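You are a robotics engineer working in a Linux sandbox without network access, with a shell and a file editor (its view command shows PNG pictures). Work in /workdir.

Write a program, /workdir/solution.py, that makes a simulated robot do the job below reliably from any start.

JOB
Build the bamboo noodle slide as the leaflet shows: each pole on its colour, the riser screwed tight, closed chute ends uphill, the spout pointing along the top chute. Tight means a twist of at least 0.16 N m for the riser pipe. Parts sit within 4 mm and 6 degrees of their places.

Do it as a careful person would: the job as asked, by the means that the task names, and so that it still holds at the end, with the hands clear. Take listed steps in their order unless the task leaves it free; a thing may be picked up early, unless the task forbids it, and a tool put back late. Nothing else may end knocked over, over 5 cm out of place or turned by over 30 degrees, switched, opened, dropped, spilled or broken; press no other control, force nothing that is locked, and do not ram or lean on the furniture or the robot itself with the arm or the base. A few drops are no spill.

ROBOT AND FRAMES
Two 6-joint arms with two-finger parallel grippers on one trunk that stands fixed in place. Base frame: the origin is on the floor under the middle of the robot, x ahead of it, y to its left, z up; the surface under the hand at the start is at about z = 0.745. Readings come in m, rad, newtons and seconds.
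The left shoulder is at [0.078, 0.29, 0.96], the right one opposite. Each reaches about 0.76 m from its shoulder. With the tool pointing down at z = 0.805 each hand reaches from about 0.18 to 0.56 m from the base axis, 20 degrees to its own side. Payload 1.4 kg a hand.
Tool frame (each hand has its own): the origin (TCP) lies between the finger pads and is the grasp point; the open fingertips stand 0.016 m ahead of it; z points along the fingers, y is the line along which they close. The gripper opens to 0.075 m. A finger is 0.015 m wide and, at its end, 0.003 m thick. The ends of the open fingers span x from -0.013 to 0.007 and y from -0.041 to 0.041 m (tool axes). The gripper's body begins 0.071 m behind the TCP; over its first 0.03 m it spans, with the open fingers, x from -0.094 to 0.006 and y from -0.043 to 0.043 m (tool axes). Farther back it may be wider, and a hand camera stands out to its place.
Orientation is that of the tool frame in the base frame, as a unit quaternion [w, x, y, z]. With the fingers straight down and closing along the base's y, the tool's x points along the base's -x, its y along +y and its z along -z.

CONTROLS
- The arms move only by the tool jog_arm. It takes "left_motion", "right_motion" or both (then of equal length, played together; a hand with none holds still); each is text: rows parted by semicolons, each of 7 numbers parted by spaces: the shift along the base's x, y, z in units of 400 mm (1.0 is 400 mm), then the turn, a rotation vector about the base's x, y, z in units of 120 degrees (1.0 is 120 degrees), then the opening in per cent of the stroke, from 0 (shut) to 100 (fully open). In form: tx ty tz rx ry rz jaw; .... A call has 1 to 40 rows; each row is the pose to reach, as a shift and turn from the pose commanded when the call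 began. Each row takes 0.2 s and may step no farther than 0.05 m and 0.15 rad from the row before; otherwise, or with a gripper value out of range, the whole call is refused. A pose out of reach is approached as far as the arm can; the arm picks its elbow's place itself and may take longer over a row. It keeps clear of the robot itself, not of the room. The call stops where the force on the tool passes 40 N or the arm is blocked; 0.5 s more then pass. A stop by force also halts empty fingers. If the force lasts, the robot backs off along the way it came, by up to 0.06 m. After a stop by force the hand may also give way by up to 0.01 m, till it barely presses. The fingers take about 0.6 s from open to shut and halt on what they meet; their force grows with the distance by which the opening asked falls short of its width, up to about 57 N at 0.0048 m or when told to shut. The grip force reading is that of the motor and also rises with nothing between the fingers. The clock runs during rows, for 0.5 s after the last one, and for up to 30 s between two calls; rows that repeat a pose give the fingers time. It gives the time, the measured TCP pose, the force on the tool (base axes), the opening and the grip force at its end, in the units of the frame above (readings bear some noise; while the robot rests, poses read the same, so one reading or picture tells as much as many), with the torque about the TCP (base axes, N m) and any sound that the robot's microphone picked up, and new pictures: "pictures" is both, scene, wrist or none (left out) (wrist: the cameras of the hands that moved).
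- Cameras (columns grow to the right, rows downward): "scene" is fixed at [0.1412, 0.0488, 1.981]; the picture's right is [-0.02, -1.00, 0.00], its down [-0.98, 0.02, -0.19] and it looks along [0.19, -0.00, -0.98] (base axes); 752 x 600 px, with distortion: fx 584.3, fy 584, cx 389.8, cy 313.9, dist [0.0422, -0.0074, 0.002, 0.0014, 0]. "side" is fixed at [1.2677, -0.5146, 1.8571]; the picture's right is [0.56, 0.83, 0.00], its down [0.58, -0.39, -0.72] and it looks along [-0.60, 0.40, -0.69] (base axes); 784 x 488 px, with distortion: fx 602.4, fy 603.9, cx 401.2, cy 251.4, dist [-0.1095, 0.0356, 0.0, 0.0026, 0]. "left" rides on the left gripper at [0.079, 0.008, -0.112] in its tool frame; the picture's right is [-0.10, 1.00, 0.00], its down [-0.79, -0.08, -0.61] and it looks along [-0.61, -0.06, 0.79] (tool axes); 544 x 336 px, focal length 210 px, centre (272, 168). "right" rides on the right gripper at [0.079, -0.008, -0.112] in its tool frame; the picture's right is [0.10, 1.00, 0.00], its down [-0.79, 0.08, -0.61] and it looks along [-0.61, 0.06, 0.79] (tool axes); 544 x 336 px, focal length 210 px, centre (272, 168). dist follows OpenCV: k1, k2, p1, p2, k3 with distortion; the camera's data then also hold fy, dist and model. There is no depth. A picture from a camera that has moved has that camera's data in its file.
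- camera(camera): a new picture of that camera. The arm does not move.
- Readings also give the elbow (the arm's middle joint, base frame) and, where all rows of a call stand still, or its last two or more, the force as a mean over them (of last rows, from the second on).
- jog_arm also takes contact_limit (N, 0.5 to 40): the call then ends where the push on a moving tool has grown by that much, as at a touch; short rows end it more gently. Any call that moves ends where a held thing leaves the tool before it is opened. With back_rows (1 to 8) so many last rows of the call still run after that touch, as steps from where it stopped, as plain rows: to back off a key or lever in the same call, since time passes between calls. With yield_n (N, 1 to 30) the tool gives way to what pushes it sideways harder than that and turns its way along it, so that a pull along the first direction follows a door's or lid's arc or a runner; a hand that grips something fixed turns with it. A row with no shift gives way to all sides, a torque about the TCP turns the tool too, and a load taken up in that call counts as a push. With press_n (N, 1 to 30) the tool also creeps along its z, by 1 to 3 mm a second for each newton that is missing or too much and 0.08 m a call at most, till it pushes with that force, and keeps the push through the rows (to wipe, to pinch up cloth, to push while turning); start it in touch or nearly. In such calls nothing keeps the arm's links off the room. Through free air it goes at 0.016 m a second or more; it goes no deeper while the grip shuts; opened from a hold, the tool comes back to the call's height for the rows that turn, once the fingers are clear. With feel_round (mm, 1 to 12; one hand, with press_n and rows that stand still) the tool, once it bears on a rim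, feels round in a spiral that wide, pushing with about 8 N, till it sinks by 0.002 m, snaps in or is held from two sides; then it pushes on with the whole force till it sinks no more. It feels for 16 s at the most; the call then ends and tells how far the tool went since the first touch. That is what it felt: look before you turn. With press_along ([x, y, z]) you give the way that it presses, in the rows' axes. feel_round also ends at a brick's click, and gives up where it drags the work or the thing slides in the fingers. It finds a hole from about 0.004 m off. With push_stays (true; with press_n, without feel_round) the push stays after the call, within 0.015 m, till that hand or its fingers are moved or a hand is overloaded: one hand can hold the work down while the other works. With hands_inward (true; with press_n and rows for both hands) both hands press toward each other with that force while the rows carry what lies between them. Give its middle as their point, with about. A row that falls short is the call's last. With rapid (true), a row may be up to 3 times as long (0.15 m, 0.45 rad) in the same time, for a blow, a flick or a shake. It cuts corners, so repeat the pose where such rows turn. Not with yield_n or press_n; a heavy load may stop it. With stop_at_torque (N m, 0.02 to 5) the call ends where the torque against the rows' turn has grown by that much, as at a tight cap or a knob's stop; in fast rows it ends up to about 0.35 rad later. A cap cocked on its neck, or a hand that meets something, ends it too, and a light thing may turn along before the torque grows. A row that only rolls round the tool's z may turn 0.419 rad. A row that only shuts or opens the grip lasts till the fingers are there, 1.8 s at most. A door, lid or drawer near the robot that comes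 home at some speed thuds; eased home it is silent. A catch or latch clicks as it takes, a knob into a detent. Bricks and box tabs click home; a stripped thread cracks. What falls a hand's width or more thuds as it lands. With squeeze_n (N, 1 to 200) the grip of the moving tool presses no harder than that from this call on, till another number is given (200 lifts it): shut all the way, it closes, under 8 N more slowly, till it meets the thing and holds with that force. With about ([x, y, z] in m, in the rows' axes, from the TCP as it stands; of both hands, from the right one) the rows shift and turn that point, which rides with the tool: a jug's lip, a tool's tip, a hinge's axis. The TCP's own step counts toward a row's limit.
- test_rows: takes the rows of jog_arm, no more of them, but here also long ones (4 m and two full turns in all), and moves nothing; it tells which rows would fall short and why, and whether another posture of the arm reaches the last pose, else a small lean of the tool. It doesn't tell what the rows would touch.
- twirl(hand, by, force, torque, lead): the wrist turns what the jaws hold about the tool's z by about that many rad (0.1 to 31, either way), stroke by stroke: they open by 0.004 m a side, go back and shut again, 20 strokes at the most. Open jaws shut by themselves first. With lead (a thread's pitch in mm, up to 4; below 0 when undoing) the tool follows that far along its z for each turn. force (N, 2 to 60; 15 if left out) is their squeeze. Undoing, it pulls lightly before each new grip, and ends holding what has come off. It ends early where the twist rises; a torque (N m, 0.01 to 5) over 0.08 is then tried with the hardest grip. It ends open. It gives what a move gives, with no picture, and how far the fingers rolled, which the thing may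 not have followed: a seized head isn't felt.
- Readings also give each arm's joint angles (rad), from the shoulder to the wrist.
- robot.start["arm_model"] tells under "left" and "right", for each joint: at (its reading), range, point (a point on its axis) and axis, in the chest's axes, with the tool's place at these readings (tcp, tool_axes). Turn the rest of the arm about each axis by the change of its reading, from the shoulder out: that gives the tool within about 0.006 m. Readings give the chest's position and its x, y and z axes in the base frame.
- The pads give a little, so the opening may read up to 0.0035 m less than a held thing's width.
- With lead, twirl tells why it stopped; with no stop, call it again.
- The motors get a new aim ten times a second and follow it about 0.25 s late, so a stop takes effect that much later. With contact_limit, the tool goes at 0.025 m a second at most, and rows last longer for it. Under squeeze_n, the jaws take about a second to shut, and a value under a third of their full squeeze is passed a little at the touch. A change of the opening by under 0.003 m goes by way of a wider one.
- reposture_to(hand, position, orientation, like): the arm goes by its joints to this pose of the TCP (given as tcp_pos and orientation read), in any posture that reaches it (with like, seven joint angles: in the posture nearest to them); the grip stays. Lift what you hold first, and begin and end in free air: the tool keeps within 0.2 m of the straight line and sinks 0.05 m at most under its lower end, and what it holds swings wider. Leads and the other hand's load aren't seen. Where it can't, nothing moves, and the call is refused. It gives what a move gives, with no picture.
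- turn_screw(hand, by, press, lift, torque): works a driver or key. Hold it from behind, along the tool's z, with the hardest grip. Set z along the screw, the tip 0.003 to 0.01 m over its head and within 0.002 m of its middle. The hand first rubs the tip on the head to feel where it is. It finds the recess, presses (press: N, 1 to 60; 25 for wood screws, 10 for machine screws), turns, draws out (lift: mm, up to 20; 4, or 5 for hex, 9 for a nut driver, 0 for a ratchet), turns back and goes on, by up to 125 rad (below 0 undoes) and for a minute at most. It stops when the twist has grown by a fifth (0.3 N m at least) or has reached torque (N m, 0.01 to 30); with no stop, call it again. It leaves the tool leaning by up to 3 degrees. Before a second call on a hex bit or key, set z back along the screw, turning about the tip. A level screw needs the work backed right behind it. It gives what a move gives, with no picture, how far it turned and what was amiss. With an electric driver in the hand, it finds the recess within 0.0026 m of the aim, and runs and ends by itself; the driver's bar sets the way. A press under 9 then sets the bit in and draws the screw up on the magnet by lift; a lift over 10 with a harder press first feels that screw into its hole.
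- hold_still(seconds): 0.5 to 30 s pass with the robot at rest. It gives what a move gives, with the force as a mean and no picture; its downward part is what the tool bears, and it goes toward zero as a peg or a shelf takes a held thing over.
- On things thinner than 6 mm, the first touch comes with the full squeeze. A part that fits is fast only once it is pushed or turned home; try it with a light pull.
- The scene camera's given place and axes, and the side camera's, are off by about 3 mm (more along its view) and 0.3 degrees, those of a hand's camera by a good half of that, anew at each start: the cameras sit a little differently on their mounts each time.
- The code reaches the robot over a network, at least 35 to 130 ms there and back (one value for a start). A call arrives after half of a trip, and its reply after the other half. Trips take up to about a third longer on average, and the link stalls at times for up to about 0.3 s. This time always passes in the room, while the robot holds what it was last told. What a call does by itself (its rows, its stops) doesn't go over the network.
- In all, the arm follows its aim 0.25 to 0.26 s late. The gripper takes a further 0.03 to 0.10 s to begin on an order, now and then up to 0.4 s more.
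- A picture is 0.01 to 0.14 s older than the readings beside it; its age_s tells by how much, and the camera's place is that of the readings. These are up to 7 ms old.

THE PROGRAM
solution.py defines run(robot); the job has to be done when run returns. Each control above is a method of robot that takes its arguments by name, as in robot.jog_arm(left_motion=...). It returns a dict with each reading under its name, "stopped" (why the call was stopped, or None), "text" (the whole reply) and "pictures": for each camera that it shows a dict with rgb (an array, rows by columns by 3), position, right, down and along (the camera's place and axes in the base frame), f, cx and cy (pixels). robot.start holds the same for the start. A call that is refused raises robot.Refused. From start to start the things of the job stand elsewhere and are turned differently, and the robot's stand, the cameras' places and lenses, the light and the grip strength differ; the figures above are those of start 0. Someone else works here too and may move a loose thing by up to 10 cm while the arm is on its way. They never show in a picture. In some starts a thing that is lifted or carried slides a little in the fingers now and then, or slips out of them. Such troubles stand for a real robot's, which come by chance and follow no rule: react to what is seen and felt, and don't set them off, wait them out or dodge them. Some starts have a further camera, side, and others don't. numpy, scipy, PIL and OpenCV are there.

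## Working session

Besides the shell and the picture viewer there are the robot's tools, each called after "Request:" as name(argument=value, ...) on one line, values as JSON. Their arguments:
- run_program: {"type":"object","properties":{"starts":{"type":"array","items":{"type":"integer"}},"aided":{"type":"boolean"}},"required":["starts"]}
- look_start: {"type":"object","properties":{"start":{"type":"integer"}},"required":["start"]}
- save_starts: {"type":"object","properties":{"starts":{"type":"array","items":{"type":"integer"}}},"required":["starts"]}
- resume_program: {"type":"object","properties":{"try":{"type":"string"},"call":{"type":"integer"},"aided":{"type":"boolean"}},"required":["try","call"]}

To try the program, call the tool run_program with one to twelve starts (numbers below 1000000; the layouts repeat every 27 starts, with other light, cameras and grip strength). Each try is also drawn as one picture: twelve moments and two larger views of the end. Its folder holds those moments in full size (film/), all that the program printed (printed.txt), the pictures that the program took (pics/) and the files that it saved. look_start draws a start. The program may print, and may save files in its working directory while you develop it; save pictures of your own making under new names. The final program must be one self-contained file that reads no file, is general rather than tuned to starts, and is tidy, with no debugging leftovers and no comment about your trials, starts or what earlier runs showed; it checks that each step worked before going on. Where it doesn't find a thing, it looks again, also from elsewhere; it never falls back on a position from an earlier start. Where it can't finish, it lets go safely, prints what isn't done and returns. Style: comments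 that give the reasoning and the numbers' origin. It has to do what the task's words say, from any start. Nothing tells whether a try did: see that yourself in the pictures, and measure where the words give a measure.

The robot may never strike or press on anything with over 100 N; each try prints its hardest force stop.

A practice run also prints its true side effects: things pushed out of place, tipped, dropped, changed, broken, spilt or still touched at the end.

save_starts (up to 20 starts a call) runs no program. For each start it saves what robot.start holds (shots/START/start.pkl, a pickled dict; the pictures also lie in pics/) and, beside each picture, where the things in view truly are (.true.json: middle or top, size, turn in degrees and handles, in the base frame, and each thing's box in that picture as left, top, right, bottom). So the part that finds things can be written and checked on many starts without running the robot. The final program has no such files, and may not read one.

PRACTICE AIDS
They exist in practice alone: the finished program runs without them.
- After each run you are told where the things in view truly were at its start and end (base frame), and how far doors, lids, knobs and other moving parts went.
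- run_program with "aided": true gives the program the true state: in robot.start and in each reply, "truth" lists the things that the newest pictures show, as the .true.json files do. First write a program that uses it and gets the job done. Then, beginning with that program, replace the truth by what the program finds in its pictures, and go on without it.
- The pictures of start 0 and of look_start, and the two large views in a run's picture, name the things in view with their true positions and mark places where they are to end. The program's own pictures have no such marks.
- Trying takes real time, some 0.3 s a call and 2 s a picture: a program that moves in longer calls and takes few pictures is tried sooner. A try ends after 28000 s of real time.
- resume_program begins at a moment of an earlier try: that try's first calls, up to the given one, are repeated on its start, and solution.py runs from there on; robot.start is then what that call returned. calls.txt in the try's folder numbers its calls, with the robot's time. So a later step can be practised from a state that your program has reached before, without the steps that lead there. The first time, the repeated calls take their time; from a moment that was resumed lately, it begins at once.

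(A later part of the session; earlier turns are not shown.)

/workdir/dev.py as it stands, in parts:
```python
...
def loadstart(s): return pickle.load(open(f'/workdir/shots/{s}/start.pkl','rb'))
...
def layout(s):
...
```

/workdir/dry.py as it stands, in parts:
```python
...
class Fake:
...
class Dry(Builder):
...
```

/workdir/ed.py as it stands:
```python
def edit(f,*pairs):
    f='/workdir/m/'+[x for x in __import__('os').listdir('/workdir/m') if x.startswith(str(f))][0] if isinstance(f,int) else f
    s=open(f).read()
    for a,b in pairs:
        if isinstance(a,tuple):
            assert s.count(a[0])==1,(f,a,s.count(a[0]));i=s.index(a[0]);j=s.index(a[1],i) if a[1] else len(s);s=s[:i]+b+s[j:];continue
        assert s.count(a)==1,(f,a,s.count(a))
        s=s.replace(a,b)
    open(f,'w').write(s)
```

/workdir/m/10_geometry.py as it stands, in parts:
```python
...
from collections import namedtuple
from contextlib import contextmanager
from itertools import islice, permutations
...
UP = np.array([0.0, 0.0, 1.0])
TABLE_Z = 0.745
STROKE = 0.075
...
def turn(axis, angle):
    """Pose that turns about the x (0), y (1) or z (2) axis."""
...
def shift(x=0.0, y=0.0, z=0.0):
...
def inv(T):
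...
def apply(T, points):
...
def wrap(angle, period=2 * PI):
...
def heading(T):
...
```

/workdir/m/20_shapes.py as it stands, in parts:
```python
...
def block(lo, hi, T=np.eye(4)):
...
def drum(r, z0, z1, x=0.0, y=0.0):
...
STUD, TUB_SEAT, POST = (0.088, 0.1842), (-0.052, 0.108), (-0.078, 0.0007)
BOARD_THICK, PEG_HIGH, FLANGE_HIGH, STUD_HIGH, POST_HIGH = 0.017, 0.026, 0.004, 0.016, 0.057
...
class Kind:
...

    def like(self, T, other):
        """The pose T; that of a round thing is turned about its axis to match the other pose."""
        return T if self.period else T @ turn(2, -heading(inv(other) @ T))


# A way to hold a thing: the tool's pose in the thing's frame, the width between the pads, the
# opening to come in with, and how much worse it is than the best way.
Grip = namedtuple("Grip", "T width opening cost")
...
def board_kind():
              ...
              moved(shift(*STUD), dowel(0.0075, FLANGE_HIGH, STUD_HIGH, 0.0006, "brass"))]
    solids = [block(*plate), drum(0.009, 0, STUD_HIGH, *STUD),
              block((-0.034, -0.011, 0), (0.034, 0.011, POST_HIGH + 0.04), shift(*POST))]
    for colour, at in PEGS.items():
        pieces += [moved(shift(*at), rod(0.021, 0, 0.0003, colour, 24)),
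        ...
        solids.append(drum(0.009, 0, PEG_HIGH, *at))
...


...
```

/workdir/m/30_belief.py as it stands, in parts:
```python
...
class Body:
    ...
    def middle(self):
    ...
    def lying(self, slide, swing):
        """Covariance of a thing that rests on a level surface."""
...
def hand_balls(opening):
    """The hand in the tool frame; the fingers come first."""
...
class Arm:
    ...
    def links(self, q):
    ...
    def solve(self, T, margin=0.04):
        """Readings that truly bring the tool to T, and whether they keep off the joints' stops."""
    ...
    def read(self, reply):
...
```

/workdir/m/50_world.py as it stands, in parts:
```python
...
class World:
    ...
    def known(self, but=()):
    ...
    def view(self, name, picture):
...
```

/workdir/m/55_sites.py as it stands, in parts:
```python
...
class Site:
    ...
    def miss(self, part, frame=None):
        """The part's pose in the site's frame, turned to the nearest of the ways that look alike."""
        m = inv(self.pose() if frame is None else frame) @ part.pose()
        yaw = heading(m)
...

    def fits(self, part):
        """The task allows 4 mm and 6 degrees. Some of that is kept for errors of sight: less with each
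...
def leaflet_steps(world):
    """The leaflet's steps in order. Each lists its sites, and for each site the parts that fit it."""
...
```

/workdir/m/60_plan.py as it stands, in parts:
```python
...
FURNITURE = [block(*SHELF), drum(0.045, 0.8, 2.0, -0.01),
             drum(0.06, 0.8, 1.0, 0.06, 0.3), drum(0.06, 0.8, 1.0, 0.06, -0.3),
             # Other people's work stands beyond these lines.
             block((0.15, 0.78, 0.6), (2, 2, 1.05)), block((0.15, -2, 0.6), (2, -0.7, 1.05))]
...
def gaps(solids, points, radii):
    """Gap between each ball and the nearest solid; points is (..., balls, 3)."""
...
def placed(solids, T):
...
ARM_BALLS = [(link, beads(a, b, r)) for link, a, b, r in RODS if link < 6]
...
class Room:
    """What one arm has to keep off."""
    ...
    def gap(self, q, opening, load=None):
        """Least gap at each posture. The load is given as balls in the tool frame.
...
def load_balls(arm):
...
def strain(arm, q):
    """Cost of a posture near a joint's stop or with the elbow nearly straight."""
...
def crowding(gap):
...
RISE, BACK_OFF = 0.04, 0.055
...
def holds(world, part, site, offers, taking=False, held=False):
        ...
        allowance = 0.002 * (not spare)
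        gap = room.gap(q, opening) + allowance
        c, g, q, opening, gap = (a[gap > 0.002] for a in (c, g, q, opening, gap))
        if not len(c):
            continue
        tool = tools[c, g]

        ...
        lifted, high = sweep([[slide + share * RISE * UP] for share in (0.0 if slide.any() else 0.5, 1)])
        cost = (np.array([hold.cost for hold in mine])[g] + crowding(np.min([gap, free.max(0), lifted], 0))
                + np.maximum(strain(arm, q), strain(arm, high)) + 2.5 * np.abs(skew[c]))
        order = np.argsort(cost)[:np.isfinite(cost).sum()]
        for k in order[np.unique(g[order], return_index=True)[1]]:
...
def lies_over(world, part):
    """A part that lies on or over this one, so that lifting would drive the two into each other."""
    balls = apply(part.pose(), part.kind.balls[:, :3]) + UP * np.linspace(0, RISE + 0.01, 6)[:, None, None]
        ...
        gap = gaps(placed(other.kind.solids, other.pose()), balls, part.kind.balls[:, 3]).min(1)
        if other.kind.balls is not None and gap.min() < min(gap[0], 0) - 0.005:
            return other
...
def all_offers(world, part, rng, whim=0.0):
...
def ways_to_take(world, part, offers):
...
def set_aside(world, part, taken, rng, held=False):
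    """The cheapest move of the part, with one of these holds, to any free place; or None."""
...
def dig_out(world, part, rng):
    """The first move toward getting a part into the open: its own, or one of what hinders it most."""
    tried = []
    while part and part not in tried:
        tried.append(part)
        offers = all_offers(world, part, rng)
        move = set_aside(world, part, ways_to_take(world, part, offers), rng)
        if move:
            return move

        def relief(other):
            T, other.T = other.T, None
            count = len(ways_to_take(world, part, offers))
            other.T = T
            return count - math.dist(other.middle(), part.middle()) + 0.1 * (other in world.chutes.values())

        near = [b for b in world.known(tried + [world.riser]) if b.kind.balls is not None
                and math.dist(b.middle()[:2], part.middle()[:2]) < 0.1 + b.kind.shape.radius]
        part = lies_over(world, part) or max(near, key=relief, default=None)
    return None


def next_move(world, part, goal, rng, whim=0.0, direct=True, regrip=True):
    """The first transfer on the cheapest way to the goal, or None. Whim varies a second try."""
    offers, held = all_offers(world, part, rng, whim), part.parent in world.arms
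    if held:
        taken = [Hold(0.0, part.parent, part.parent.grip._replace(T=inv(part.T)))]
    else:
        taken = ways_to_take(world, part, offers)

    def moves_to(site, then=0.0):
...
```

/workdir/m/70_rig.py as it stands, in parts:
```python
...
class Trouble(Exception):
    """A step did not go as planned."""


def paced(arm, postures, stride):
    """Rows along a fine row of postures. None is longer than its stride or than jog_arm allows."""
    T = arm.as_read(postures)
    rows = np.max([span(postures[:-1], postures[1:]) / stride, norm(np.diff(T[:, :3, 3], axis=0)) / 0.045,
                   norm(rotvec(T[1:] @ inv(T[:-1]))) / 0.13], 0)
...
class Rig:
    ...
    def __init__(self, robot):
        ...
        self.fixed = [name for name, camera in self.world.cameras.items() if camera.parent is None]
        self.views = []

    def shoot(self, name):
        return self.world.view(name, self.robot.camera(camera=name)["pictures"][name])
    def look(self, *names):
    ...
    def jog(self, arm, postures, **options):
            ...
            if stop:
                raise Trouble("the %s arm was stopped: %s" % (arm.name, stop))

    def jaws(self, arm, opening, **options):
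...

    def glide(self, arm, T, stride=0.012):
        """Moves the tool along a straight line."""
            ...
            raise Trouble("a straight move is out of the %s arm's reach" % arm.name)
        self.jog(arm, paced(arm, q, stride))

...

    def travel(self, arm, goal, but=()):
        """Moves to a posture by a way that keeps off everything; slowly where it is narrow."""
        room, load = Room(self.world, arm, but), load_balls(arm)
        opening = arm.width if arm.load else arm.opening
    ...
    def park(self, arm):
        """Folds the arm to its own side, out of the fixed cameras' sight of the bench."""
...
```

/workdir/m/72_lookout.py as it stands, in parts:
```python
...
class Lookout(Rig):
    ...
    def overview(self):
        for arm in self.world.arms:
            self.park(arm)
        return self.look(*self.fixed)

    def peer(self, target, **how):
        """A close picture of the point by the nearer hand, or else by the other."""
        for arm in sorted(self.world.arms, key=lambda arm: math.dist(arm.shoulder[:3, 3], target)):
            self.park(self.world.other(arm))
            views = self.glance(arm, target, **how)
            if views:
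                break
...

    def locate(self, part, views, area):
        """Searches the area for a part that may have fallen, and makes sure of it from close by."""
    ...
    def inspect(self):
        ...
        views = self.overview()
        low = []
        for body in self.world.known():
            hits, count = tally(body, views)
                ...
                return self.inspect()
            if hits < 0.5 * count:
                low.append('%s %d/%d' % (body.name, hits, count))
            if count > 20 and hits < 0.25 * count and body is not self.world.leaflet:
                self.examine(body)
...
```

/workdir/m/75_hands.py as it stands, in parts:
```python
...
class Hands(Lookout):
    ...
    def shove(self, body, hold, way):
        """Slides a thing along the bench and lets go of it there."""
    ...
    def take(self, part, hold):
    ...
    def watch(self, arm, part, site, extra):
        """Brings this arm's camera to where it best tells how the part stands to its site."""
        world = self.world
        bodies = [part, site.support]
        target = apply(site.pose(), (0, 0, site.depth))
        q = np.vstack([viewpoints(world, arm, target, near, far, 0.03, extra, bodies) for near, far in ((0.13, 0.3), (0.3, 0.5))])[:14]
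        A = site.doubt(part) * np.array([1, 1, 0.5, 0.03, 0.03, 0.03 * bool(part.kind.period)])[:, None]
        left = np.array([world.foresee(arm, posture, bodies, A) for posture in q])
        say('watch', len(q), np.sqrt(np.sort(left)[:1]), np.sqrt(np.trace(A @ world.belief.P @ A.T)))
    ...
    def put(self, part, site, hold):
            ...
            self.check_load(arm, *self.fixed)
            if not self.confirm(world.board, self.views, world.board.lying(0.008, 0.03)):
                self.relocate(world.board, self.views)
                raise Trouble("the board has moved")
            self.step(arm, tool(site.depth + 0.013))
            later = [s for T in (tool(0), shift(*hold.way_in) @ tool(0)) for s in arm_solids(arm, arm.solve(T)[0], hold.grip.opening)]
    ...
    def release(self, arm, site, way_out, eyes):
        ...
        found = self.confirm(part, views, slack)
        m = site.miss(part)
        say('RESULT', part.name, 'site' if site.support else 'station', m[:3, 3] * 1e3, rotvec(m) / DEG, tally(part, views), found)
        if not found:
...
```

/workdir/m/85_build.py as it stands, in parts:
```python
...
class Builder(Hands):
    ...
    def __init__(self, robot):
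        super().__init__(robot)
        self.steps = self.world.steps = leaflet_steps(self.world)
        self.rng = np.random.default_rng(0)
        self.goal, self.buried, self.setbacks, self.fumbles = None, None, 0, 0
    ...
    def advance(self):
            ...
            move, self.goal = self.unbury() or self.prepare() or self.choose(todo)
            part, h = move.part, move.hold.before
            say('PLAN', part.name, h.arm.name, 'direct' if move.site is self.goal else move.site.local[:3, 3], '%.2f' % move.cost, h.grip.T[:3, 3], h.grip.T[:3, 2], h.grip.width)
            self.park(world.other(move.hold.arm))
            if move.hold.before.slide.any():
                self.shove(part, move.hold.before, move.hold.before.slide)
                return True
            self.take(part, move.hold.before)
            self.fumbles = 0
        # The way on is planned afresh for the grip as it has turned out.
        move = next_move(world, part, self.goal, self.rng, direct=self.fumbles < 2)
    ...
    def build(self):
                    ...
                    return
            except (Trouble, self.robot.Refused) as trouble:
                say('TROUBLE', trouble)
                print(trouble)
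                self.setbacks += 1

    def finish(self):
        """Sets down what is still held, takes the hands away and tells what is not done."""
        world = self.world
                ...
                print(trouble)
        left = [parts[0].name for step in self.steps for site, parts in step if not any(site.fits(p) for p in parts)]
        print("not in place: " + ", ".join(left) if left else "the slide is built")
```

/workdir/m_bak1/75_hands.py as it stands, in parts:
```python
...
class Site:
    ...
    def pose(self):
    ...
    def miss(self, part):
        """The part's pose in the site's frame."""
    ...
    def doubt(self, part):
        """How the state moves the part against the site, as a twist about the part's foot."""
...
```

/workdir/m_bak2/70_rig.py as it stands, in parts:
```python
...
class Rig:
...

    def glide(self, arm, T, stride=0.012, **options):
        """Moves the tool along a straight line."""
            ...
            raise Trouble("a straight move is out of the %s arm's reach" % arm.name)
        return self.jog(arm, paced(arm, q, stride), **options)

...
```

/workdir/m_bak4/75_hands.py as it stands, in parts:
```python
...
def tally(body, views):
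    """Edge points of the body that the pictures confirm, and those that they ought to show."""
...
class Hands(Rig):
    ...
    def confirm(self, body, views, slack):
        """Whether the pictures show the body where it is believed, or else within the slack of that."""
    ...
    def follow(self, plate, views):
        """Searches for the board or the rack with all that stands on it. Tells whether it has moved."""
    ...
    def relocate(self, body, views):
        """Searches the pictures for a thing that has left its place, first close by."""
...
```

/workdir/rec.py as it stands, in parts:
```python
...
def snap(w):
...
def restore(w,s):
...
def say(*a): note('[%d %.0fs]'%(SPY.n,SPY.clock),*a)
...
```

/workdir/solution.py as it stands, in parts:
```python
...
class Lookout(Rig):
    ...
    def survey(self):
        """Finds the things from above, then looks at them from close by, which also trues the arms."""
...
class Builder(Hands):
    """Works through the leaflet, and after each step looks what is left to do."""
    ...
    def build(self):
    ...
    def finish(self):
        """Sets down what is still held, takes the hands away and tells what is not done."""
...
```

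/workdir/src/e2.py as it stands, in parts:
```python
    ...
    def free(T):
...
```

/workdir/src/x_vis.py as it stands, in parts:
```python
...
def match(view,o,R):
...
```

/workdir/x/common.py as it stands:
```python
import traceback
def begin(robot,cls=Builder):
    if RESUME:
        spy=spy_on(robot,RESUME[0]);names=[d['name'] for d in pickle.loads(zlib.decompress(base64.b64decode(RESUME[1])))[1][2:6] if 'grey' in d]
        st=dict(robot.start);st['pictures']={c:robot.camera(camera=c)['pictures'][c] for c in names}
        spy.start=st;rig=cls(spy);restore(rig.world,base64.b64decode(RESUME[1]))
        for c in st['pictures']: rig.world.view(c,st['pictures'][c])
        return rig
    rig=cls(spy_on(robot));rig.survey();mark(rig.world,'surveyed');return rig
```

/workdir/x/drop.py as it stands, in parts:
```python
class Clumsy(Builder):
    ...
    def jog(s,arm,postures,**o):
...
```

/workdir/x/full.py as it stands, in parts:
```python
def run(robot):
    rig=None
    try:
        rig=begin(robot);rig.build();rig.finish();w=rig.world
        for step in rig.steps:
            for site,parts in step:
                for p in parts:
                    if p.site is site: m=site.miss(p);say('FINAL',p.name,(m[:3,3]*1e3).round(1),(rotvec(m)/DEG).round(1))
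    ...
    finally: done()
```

```bash
cd /workdir && cat > e.py <<'E'
exec(open('ed.py').read())
edit(20,(('    def like(self, T, other):','# A way to hold a thing'),'''    def like(self, T, other):
        """Of the poses that look the same as T, the one that is turned most like the other pose."""
        yaw = heading(inv(other) @ T)
        return T @ turn(2, (wrap(yaw, self.period) if self.period else 0.0) - yaw)


'''),
('''    solids = [block(*plate), drum(0.009, 0, STUD_HIGH, *STUD),
              block((-0.034, -0.011, 0), (0.034, 0.011, POST_HIGH + 0.04), shift(*POST))]
''','''    solids = [block(*plate), drum(0.009, 0, STUD_HIGH, *STUD), block(*post, shift(*POST)),
              block((-0.034, -0.011, 0), (0.034, 0.011, 0.04), shift(*POST, POST_HIGH))]
'''))
edit(55,(('        m = inv(self.pose() if frame is None else frame) @ part.pose()','    def fits'),'''        return part.kind.like(inv(self.pose() if frame is None else frame) @ part.pose(), np.eye(4))

'''))
edit(60,('''        gap = room.gap(q, opening) + allowance
''','''        gap = room.gap(q, opening) + allowance
        if taking:
            # The shutting fingers must not catch a neighbour along with the part.
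            gap[room.gap(q, np.array([hold.grip.width for hold in mine])[g]) < -0.001] = -1
'''),
('''"""A part that lies on or over this one, so''','''"""A thing that lies on or over this part, so'''),
('''        if other.kind.balls is not None and gap.min() < min(gap[0], 0) - 0.005:''','''        if gap.min() < min(gap[0], 0) - 0.005:'''),
(('    tried = []\n    while part and part not in tried:','def next_move'),'''    tried = []

    def ways_without(others):
        poses = [other.T for other in others]
        for other in others:
            other.T = None
        count = len(ways_to_take(world, part, offers))
        for other, T in zip(others, poses):
            other.T = T
        return count

    def relief(other):
        return ways_without([other]) - math.dist(other.middle(), part.middle()) + 0.1 * (other in world.chutes.values())

    while part not in tried and part.kind.balls is not None:
        tried.append(part)
        offers = all_offers(world, part, rng)
        move = set_aside(world, part, ways_to_take(world, part, offers), rng)
        near = [b for b in world.known(tried + [world.riser]) if b.kind.balls is not None
                and math.dist(b.middle()[:2], part.middle()[:2]) < 0.1 + b.kind.shape.radius]
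        # Nothing is taken down for a part that could not be gripped in the open either.
        if move or not near or not ways_without(near):
            return move
        part = lies_over(world, part) or max(near, key=relief)
    return None


'''))
edit(70,('''    """A step did not go as planned."""

''','''    """A step did not go as planned."""


class Halt(Trouble):
    """Things are not as they are believed to be, so that going on would do harm."""

'''),
('''        self.views = []

''','''        self.views, self.stops = [], 0

'''),
('''                raise Trouble("the %s arm was stopped: %s" % (arm.name, stop))''','''                # All ways are planned to be free. One stop can be friction; three tell of something unseen.
                self.stops += 1
                raise (Trouble if self.stops < 3 else Halt)("the %s arm was stopped: %s" % (arm.name, stop))'''),
('def glide(self, arm, T, stride=0.012):','def glide(self, arm, T, stride=0.012, **options):'),
('self.jog(arm, paced(arm, q, stride))','self.jog(arm, paced(arm, q, stride), **options)'),
('def travel(self, arm, goal, but=()):','def travel(self, arm, goal):'),
('Room(self.world, arm, but), load_balls(arm)','Room(self.world, arm), load_balls(arm)'))
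edit(72,('''    def locate(self, part, views, area):''','''    def check_board(self, views):
        """All ways lead round the board, so nothing moves on while its place is in doubt."""
        board = self.world.board
        if self.confirm(board, views, board.lying(0.008, 0.03)):
            return
        if self.follow(board, views + self.look(*self.fixed)):
            raise Trouble("the board has moved")
        hits, count = tally(board, self.views)
        if hits < 0.2 * count:
            raise Halt("the board is not where it was")

    def locate(self, part, views, area):'''),
('''        low = []
''','''        low = []  #dev
'''),
('''            if hits < 0.5 * count:
                low.append('%s %d/%d' % (body.name, hits, count))
''','''            low += ['%s %d/%d' % (body.name, hits, count)] * bool(hits < 0.5 * count)  #dev
'''))
edit(75,('''            if not self.confirm(world.board, self.views, world.board.lying(0.008, 0.03)):
                self.relocate(world.board, self.views)
                raise Trouble("the board has moved")
''','''            self.check_board(self.views)
'''),
('''            A = site.doubt(part)
            say('hover\'''','''            A = site.doubt(part)  #dev
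            say('hover\''''),
('''        m = site.miss(part)
        say('RESULT\'''','''        m = site.miss(part)  #dev
        say('RESULT\''''))
open('m/75_hands.py','a').write('''
    def let_go(self, arm):
        """The last resort: lowers the load straight down till it rests on something, and opens."""
        height = apply(arm.load.pose(), arm.load.kind.shape.points)[:, 2].min() - TABLE_Z
        with suppress(Trouble):
            self.glide(arm, shift(z=-height) @ arm.pose(), contact_limit=12)
        if arm.load:
            part, arm.load = arm.load, None
            part.put(None, part.pose(), part.lying(0.01, 0.1))
            self.jaws(arm, arm.grip.opening)
        self.glide(arm, arm.pose() @ shift(z=-BACK_OFF))
''')
edit(10,('from contextlib import contextmanager','from contextlib import contextmanager, suppress'))
edit(85,('self.steps = self.world.steps = leaflet_steps(self.world)\n','self.steps = leaflet_steps(self.world)\n        self.world.steps = self.steps  #dev\n'),
('''            part, h = move.part, move.hold.before
            say('PLAN', part.name, h.arm.name, 'direct' if move.site is self.goal else move.site.local[:3, 3], '%.2f' % move.cost, h.grip.T[:3, 3], h.grip.T[:3, 2], h.grip.width)
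            self.park(world.other(move.hold.arm))
            if move.hold.before.slide.any():
                self.shove(part, move.hold.before, move.hold.before.slide)
                return True
            self.take(part, move.hold.before)
            self.fumbles = 0
''','''            part, hold = move.part, move.hold.before
            say('PLAN', part.name, hold.arm.name, 'direct' if move.site is self.goal else move.site.local[:3, 3], '%.2f' % move.cost, hold.grip.T[:3, 3], hold.grip.T[:3, 2], hold.grip.width)
            self.park(world.other(hold.arm))
            if hold.slide.any():
                self.shove(part, hold, hold.slide)
                return True
            self.take(part, hold)
            self.fumbles = 0
        else:
            self.check_board(self.look(*self.fixed))
'''),
('''            except (Trouble, self.robot.Refused) as trouble:
                say('TROUBLE', trouble)
                print(trouble)
                self.setbacks += 1
''','''            except (Trouble, self.robot.Refused) as trouble:
                say('TROUBLE', trouble)
                print(trouble)
                if isinstance(trouble, Halt):
                    return
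                self.setbacks += 1
'''),
(('        world = self.world\n        for arm in world.arms:\n            try:','        left = [parts[0]'),'''        for arm in self.world.arms:
            with suppress(Trouble, self.robot.Refused):
                move = arm.load and next_move(self.world, arm.load, self.goal, self.rng, direct=False)
                if move:
                    self.put(move.part, move.site, move.hold)
            with suppress(Trouble, self.robot.Refused):
                if arm.load:
                    self.let_go(arm)
                self.park(arm)
'''))
E
python3 e.py && tail -c 300 m/75_hands.py && grep -n "def release" -B3 m/75_hands.py | head -5; grep -n "did not stay" -A3 m/75_hands.py
```

```text
     self.glide(arm, shift(z=-height) @ arm.pose(), contact_limit=12)
        if arm.load:
            part, arm.load = arm.load, None
            part.put(None, part.pose(), part.lying(0.01, 0.1))
            self.jaws(arm, arm.grip.opening)
        self.glide(arm, arm.pose() @ shift(z=-BACK_OFF))
155-            site.support.loosen(site.support.wobble())
156-        raise Trouble("the %s does not go in" % part.name)
157-
158:    def release(self, arm, site, way_out, eyes):
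178:            raise Trouble("the %s did not stay where it was put" % part.name)
179-
180-    def let_go(self, arm):
181-        """The last resort: lowers the load straight down till it rests on something, and opens."""
```

```bash
cd /workdir && cat > m/90_run.py <<'E'
def run(robot):
    builder = Builder(robot)
    try:
        builder.survey()
        builder.build()
    except (Trouble, robot.Refused) as trouble:
        print(trouble)
    builder.finish()
E
cat > final.py <<'E'
"""writes the final solution.py: the modules without the development lines"""
import glob,re
src='\n\n'.join(open(f).read().rstrip('\n')+'\n' for f in sorted(glob.glob('/workdir/m/[1-9]*.py')))
src='\n'.join(l for l in src.split('\n') if not re.match(r'\s*(say|mark)\(',l) and not l.endswith('#dev'))
compile(src,'s','exec');open('/workdir/solution.py','w').write(src);print(len(src.split('\n')),'lines')
E
export OMP_NUM_THREADS=1; (timeout 570 python3 dry.py 0 1 2 3 4 5 6 7 8 9 10 11 12 > v/d1.txt 2>&1 &) ; timeout 570 python3 dry.py 13 14 15 16 17 18 19 20 21 22 23 24 > v/d2.txt 2>&1; sleep 5; cut -c1-220 v/d1.txt v/d2.txt
```

```text
0 45s cpu, 390 calls 1051 s sim 312 pics, 20 transfers left: [] []
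1 86s cpu, 482 calls 1240 s sim 369 pics, 23 transfers left: [] ['[274 720s] TROUBLE the right arm finds no free way', '[274 720s] TROUBLE the right arm finds no free way', '[287 746s] TROUBLE the right arm finds no free
2 39s cpu, 431 calls 1127 s sim 333 pics, 20 transfers left: [] []
3 57s cpu, 405 calls 1066 s sim 319 pics, 21 transfers left: [] []
4 46s cpu, 407 calls 1064 s sim 319 pics, 21 transfers left: [] []
5 56s cpu, 431 calls 1123 s sim 333 pics, 20 transfers left: [] []
6 46s cpu, 433 calls 1150 s sim 333 pics, 22 transfers left: [] []
7 48s cpu, 394 calls 1048 s sim 312 pics, 20 transfers left: [] []
8 49s cpu, 394 calls 1056 s sim 312 pics, 20 transfers left: [] []
9 43s cpu, 418 calls 1101 s sim 326 pics, 20 transfers left: [] []
13 40s cpu, 429 calls 1146 s sim 333 pics, 20 transfers left: [] []
14 43s cpu, 406 calls 1105 s sim 319 pics, 20 transfers left: [] []
15 42s cpu, 394 calls 1034 s sim 312 pics, 20 transfers left: [] []
16 42s cpu, 408 calls 1079 s sim 319 pics, 20 transfers left: [] []
17 56s cpu, 433 calls 1122 s sim 333 pics, 23 transfers left: [] []
18 54s cpu, 407 calls 1072 s sim 319 pics, 20 transfers left: [] []
19 75s cpu, 444 calls 1138 s sim 340 pics, 24 transfers left: [] []
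20 44s cpu, 390 calls 1022 s sim 312 pics, 20 transfers left: [] []
21 44s cpu, 394 calls 1041 s sim 312 pics, 20 transfers left: [] []
22 47s cpu, 407 calls 1069 s sim 319 pics, 21 transfers left: [] []
23 53s cpu, 403 calls 1076 s sim 319 pics, 21 transfers left: [] []
```

```bash
cd /workdir && grep -E "PLAN|then|TROUBLE|SHOVED" v/dry1.txt | sed -n '20,48p' | cut -c1-150; cat mc.py | head -40; export OMP_NUM_THREADS=1; (timeout 400 python3 dry.py 10 11 12 24 25 26 > v/d1.txt 2>&1 &) ; timeout 400 python3 mc.py spout 12 0 2>&1 | cut -c1-200 | tail -14; cut -c1-200 v/d1.txt
```

```text
[164 431s] then direct 0.14
[177 469s] PLAN fork right direct 0.77 [-0.     -0.0067  0.0207] [ 0.     0.5   -0.866] 0.022
[183 482s] then direct 0.31
[196 519s] PLAN fork right direct 0.72 [-0.     -0.0045  0.0205] [ 0.      0.2588 -0.9659] 0.022
[202 531s] then direct 0.31
[215 570s] PLAN fork right direct 0.69 [-0.     -0.0033  0.0201] [ 0.      0.1305 -0.9914] 0.022
[221 582s] then direct 0.30
[234 620s] PLAN fork right direct 1.45 [0.     0.002  0.0222] [-0.     -0.3827 -0.9239] 0.022
[240 633s] then direct 0.19
[253 679s] PLAN tub right direct 0.58 [-0.004  -0.063   0.0432] [ 0.2588  0.     -0.9659] 0.006
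[267 702s] SHOVED tub [0 0] [ 0.2483 -0.216   0.745 ] 0.0
[268 707s] PLAN tub right direct 0.58 [-0.004  -0.063   0.0432] [ 0.2588  0.     -0.9659] 0.006
[274 720s] then direct 0.37
[274 720s] TROUBLE the right arm finds no free way
[274 720s] then direct 0.37
[274 720s] TROUBLE the right arm finds no free way
[274 720s] then [ 0.2851 -0.2805  0.745 ] 1.77
[281 734s] PLAN tub right direct 0.63 [-0.004  -0.063   0.0432] [ 0.2588  0.     -0.9659] 0.006
[287 746s] then direct 0.37
[287 746s] TROUBLE the right arm finds no free way
[287 746s] then direct 0.37
[287 746s] TROUBLE the right arm finds no free way
[287 746s] then [ 0.262  -0.2248  0.745 ] 1.77
[294 761s] PLAN tub right direct 0.78 [-0.004  -0.063   0.0432] [ 0.2588  0.     -0.9659] 0.006
[300 773s] then direct 0.37
[313 809s] PLAN strainer left direct 0.30 [0.0001 0.0634 0.0331] [-0.2588 -0.2008 -0.9448] 0.0114
[319 821s] then direct 0.14
[332 865s] PLAN medium chute left direct 0.34 [ 0.002 -0.     0.024] [-0.  0. -1.] 0.052
[338 876s] then direct 0.13
"""python3 mc.py kind n seed : random fallen poses, does the planner get the part home?"""
exec(open('dev.py').read())
what,N,seed=sys.argv[1],int(sys.argv[2]),int(sys.argv[3]);only=sys.argv[4:]
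def case(i):
    rng=np.random.default_rng([seed,i]);s=int(rng.integers(27));w=layout(s);steps=w.steps=leaflet_steps(w)
    if w.board.T[0,3]<.31: w.board.T=shift(.31-w.board.T[0,3])@w.board.T
    k={'riser':0,'pole':1,'fork':2,'spout':8}[what];j=int(rng.integers(len(steps[k])))
    for step in steps[:k]+[steps[k][:j]]:
        for n,(site,parts) in enumerate(step): p=parts[n%len(parts)];p.parent,p.T,p.site=site.support,site.local,site
    site,parts=steps[k][j];p=parts[j%len(parts)];a,b=p.pose()[:2,3],site.pose()[:2,3];kind=p.kind
    if what=='spout' and rng.random()<.5: a=b+[-.05,.2]
    plates=(w.board,w.rack);solids=[q for o in w.known([p]) for q in placed(o.kind.solids,o.pose())]
    def at(xy,R):
        T=shift(*xy)@R;P=apply(T,kind.shape.points[::3]);lev=level_under(w,apply(T,kind.shape.middle)[None,:2])[0];T=shift(z=lev+.0003)@T
        P=apply(T,pts);return T if gaps(solids,P,0.).min()>-1e-4 and P[:,0].min()>.15 and np.abs(xy[1])<.65 else None
    pts=kind.shape.scatter(400)[0]
    while True:
        r=1 if what in('pole','riser') else rng.choice([1,2,3],p=[.8,.1,.1] if what=='fork' else [.45,.45,.1]);rest=kind.rests[r]
        yaw=rng.uniform(-PI,PI);R=turn(2,yaw)@shift(*-apply(rest,kind.shape.middle)[:2])@rest
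        xy=a+rng.random()*(b-a)+rng.normal(size=2)*.04
        if at(xy,R) is not None: break
    if what in('pole','riser'):
        for _ in range(int(rng.uniform(0,150))):
            if _==0: sg=rng.choice([-1,1])
            for dy in (0,.02,-.02):
                R2=turn(2,dy)@R;x2=xy+sg*.001*np.array([-R[1,2],R[0,2]])
                if at(x2,R2) is not None: xy,R=x2,R2;break
            else: break
    p.put(None,at(xy,R),np.zeros((6,6)));return s,w,p,site,rng
if __name__=='__main__' and N:
  res=[]
  for i in map(int,only) if only else range(N):
    s,w,p,site,rng=case(i);t=time.time();T0=p.pose();log=[]
    for n in range(5):
        m=next_move(w,p,site,rng)
        if m is None: log.append('NONE(%d)'%len(holds(w,p,Site(None,p.pose()),all_offers(w,p,rng),taking=True)));break
        h=m.hold.before
        if h.slide.any(): p.T=shift(*h.slide)@p.T;log.append('slide');continue
        log.append('%s%.0f'%(h.arm.name[0],h.grip.width*1e3))
        if m.site is site: log.append('ok');break
0 lay 22 spout [0.47  0.285 0.757] [-0.1  1.   0. ] l12 l12 ok 1s
1 lay 14 spout [ 0.28  -0.239  0.757] [-0.3 -1.   0. ] l12 l12 ok 5s
2 lay 26 spout [0.354 0.319 0.757] [ 0.8 -0.6  0. ] l12 ok 0s
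3 lay 13 spout [ 0.302 -0.148  0.757] [-0.9 -0.4  0. ] r12 l12 l12 ok 9s
4 lay 12 spout [0.371 0.358 0.757] [-0.3 -0.9  0. ] l12 l12 l32 ok 7s
5 lay 18 spout [ 0.243 -0.247  0.762] [ 0.  0. -1.] NONE(28) 16s
6 lay 12 spout [0.382 0.408 0.757] [-0.7  0.7  0. ] l12 l12 l12 ok 7s
7 lay 21 spout [ 0.303 -0.353  0.762] [ 0. -0. -1.] NONE(51) 14s
8 lay 8 spout [ 0.444 -0.044  0.776] [-0.9 -0.5  0. ] NONE(0) 0s
9 lay 6 spout [0.376 0.064 0.776] [ 0.4 -0.9  0. ] NONE(0) 0s
10 lay 7 spout [0.412 0.28  0.757] [0.9 0.4 0. ] l12 ok 0s
11 lay 3 spout [0.411 0.422 0.757] [-0.1  1.   0. ] l12 l12 ok 1s
spout 8 of 12
10 46s cpu, 403 calls 1073 s sim 319 pics, 19 transfers left: [] []
```

```bash
cd /workdir && cat > t.py <<'E'
src=open('dry.py').read().split('for s in map(int')[0]
exec(src)
_route=route;CASES=[]
def route(room,start,goal,opening,load=None):
    t=time.time();r=_route(room,start,goal,opening,load)
    if time.time()-t>1.5 or r is None: P('route',r is not None,'%.1fs'%(time.time()-t),room.arm.name,room.arm.load and room.arm.load.name,room.gap(np.array([start,goal]),opening,load),start,goal,room.arm.links(goal)[6][:3,3],flush=True)
    if r is None:
        pickle.dump((snap(room.arm.belief and W),start,goal,opening,load),open('v/route.pkl','wb'));raise SystemExit
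    return r
s=1;st=loadstart(s);SPY=Fake(st);b=Dry(SPY);W=w=b.world=layout(s);b.steps=w.steps=leaflet_steps(w)
def note(*a): pass
import builtins;P=builtins.print;print=lambda *a:None
for c in w.cameras: w.view(c,st['pictures'][c])
for a in w.arms: a.load=None;a.opening=a.width=STROKE
for t in w.things: t.site=None
b.build()
E
OMP_NUM_THREADS=1 python3 t.py;  cut -c1-200 v/d1.txt
```

```text
route False 8.4s right tub [0.0147 0.0135] [ 0.1992  0.0049  2.3846  0.5701 -0.1962 -0.8308] [1.1152 0.8775 1.0675 0.9689 0.1493 0.5929] [0.2759 0.14   0.8472]
10 46s cpu, 403 calls 1073 s sim 319 pics, 19 transfers left: [] []
11 48s cpu, 392 calls 1031 s sim 312 pics, 20 transfers left: [] []
```

```bash
cd /workdir && cat > t.py <<'E'
exec(open('dev.py').read())
s,start,goal,opening,load=pickle.load(open('v/route.pkl','rb'))
w=layout(1);restore(w,s);arm=w.arms[1];room=Room(w,arm)
print('board',w.board.T[:3,3],heading(w.board.T),'left',w.arms[0].q)
for nm,e in(('start',start),('goal',goal)):
    q,ok=arm.solve(shift(z=np.arange(0,14)*0.02)@arm.links(e)[6]);print(nm,arm.links(e)[6][:3,3],arm.links(e)[6][:3,2],ok*1,(room.gap(q,opening,load)*1e3).round())
F=arm.links(goal)
for z in (0,.04,.08,.12,.16):
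  q,ok=arm.solve(shift(z=z)@F[6]);G=arm.links(q)
  B=[('hand%d'%i,apply(G[6],b[:3]),b[3]+.003) for i,b in enumerate(hand_balls(arm.width))]+[('load',apply(G[6],b[:3]),b[3]) for b in load]+[('link%d'%k,apply(G[k],b[:3]),b[3]+.005) for k,bs in ARM_BALLS for b in bs]
  Pn=np.array([b[1] for b in B]);r=np.array([b[2] for b in B]);o=[]
  for name,S in [('furn%d'%i,[s]) for i,s in enumerate(FURNITURE)]+[(b.name,placed(b.kind.solids,b.pose())) for b in w.known([w.tub])]:
    g=gaps(S,Pn,r);k=g.argmin();o.append((g[k],'%s %.0f %s'%(name,g[k]*1e3,B[k][0])))
  print(z,[x for g,x in sorted(o)[:4]])
E
OMP_NUM_THREADS=1 python3 t.py
```

```text
board [0.299  0.0881 0.764 ] -0.01745329251994332 left [ 1.3 -0.6  2.1  0.9  0.   0. ]
start [ 0.3008 -0.251   0.8402] [ 0.1294  0.2241 -0.9659] [1 1 1 1 1 1 1 1 1 1 1 1 0 0] [15. 15. 15. 17. 28. 40. 40. 40. 40. 40. 40. 40. 40. 40.]
goal [0.2759 0.14   0.8472] [ 0.2264  0.1255 -0.9659] [1 1 1 1 1 1 0 0 0 0 0 0 0 0] [14.  2.  1.  1.  7. 24. 40. 40. 40. 40. 40. 40. 40. 40.]
0 ['fork 14 hand45', 'furn0 15 load', 'yellow pole 21 hand62', 'board 26 hand35']
0.04 ['fork 1 hand63', 'furn0 15 load', 'yellow pole 24 hand62', 'board 29 load']
0.08 ['fork 7 hand63', 'furn0 34 load', 'black pole 40 hand0', 'blue pole 40 hand0']
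0.12 ['fork 40 load', 'black pole 40 hand0', 'blue pole 40 hand0', 'board 40 hand0']
0.16 ['black pole 40 hand0', 'blue pole 40 hand0', 'board 40 hand0', 'fork 40 hand0']
```

```bash
cd /workdir && cat > e.py <<'E'
exec(open('ed.py').read())
edit(60,('''        cost = (np.array([hold.cost for hold in mine])[g] + crowding(np.min([gap, free.max(0), lifted], 0))
                + np.maximum(strain(arm, q), strain(arm, high)) + 2.5 * np.abs(skew[c]))
''','''        # Where the way on upward is barred, the hand is in a pocket that may have no way out.
        pocket = crowding(room.gap(arm.solve(shift(*slide + 2.2 * RISE * UP) @ tool)[0], opening))
        cost = (np.array([hold.cost for hold in mine])[g] + crowding(np.min([gap, free.max(0), lifted], 0))
                + np.minimum(pocket, 0.5) + np.maximum(strain(arm, q), strain(arm, high)) + 2.5 * np.abs(skew[c]))
'''))
E
python3 e.py; export OMP_NUM_THREADS=1; cut -c1-200 v/d1.txt; (timeout 570 python3 dry.py 1 2 5 6 9 10 0 3 4 > v/d1.txt 2>&1 &) ; timeout 570 python3 dry.py 13 18 24 17 19 12 25 26 22 > v/d2.txt 2>&1; sleep 15; cut -c1-220 v/d1.txt v/d2.txt
```

```text
10 46s cpu, 403 calls 1073 s sim 319 pics, 19 transfers left: [] []
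11 48s cpu, 392 calls 1031 s sim 312 pics, 20 transfers left: [] []
1 82s cpu, 456 calls 1183 s sim 347 pics, 21 transfers left: [] []
2 65s cpu, 431 calls 1126 s sim 333 pics, 20 transfers left: [] []
5 90s cpu, 431 calls 1126 s sim 333 pics, 20 transfers left: [] []
6 48s cpu, 433 calls 1150 s sim 333 pics, 22 transfers left: [] []
9 34s cpu, 418 calls 1101 s sim 326 pics, 20 transfers left: [] []
10 53s cpu, 416 calls 1121 s sim 326 pics, 20 transfers left: [] []
0 45s cpu, 390 calls 1050 s sim 312 pics, 20 transfers left: [] []
3 54s cpu, 405 calls 1066 s sim 319 pics, 21 transfers left: [] []
4 44s cpu, 407 calls 1064 s sim 319 pics, 21 transfers left: [] []
13 71s cpu, 429 calls 1133 s sim 333 pics, 20 transfers left: [] []
18 91s cpu, 407 calls 1073 s sim 319 pics, 20 transfers left: [] []
24 46s cpu, 422 calls 1097 s sim 326 pics, 19 transfers left: [] []
17 63s cpu, 433 calls 1123 s sim 333 pics, 23 transfers left: [] []
19 72s cpu, 444 calls 1139 s sim 340 pics, 24 transfers left: [] []
12 55s cpu, 405 calls 1071 s sim 319 pics, 21 transfers left: [] []
25 49s cpu, 418 calls 1082 s sim 326 pics, 22 transfers left: [] []
26 50s cpu, 392 calls 1013 s sim 312 pics, 20 transfers left: [] []
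22 44s cpu, 407 calls 1069 s sim 319 pics, 21 transfers left: [] []
```

```bash
cd /workdir && rm -f runs/021_start*/trace.pkl; python3 build.py x/full.py && wc -l solution.py
```

```text
2795 solution.py
```

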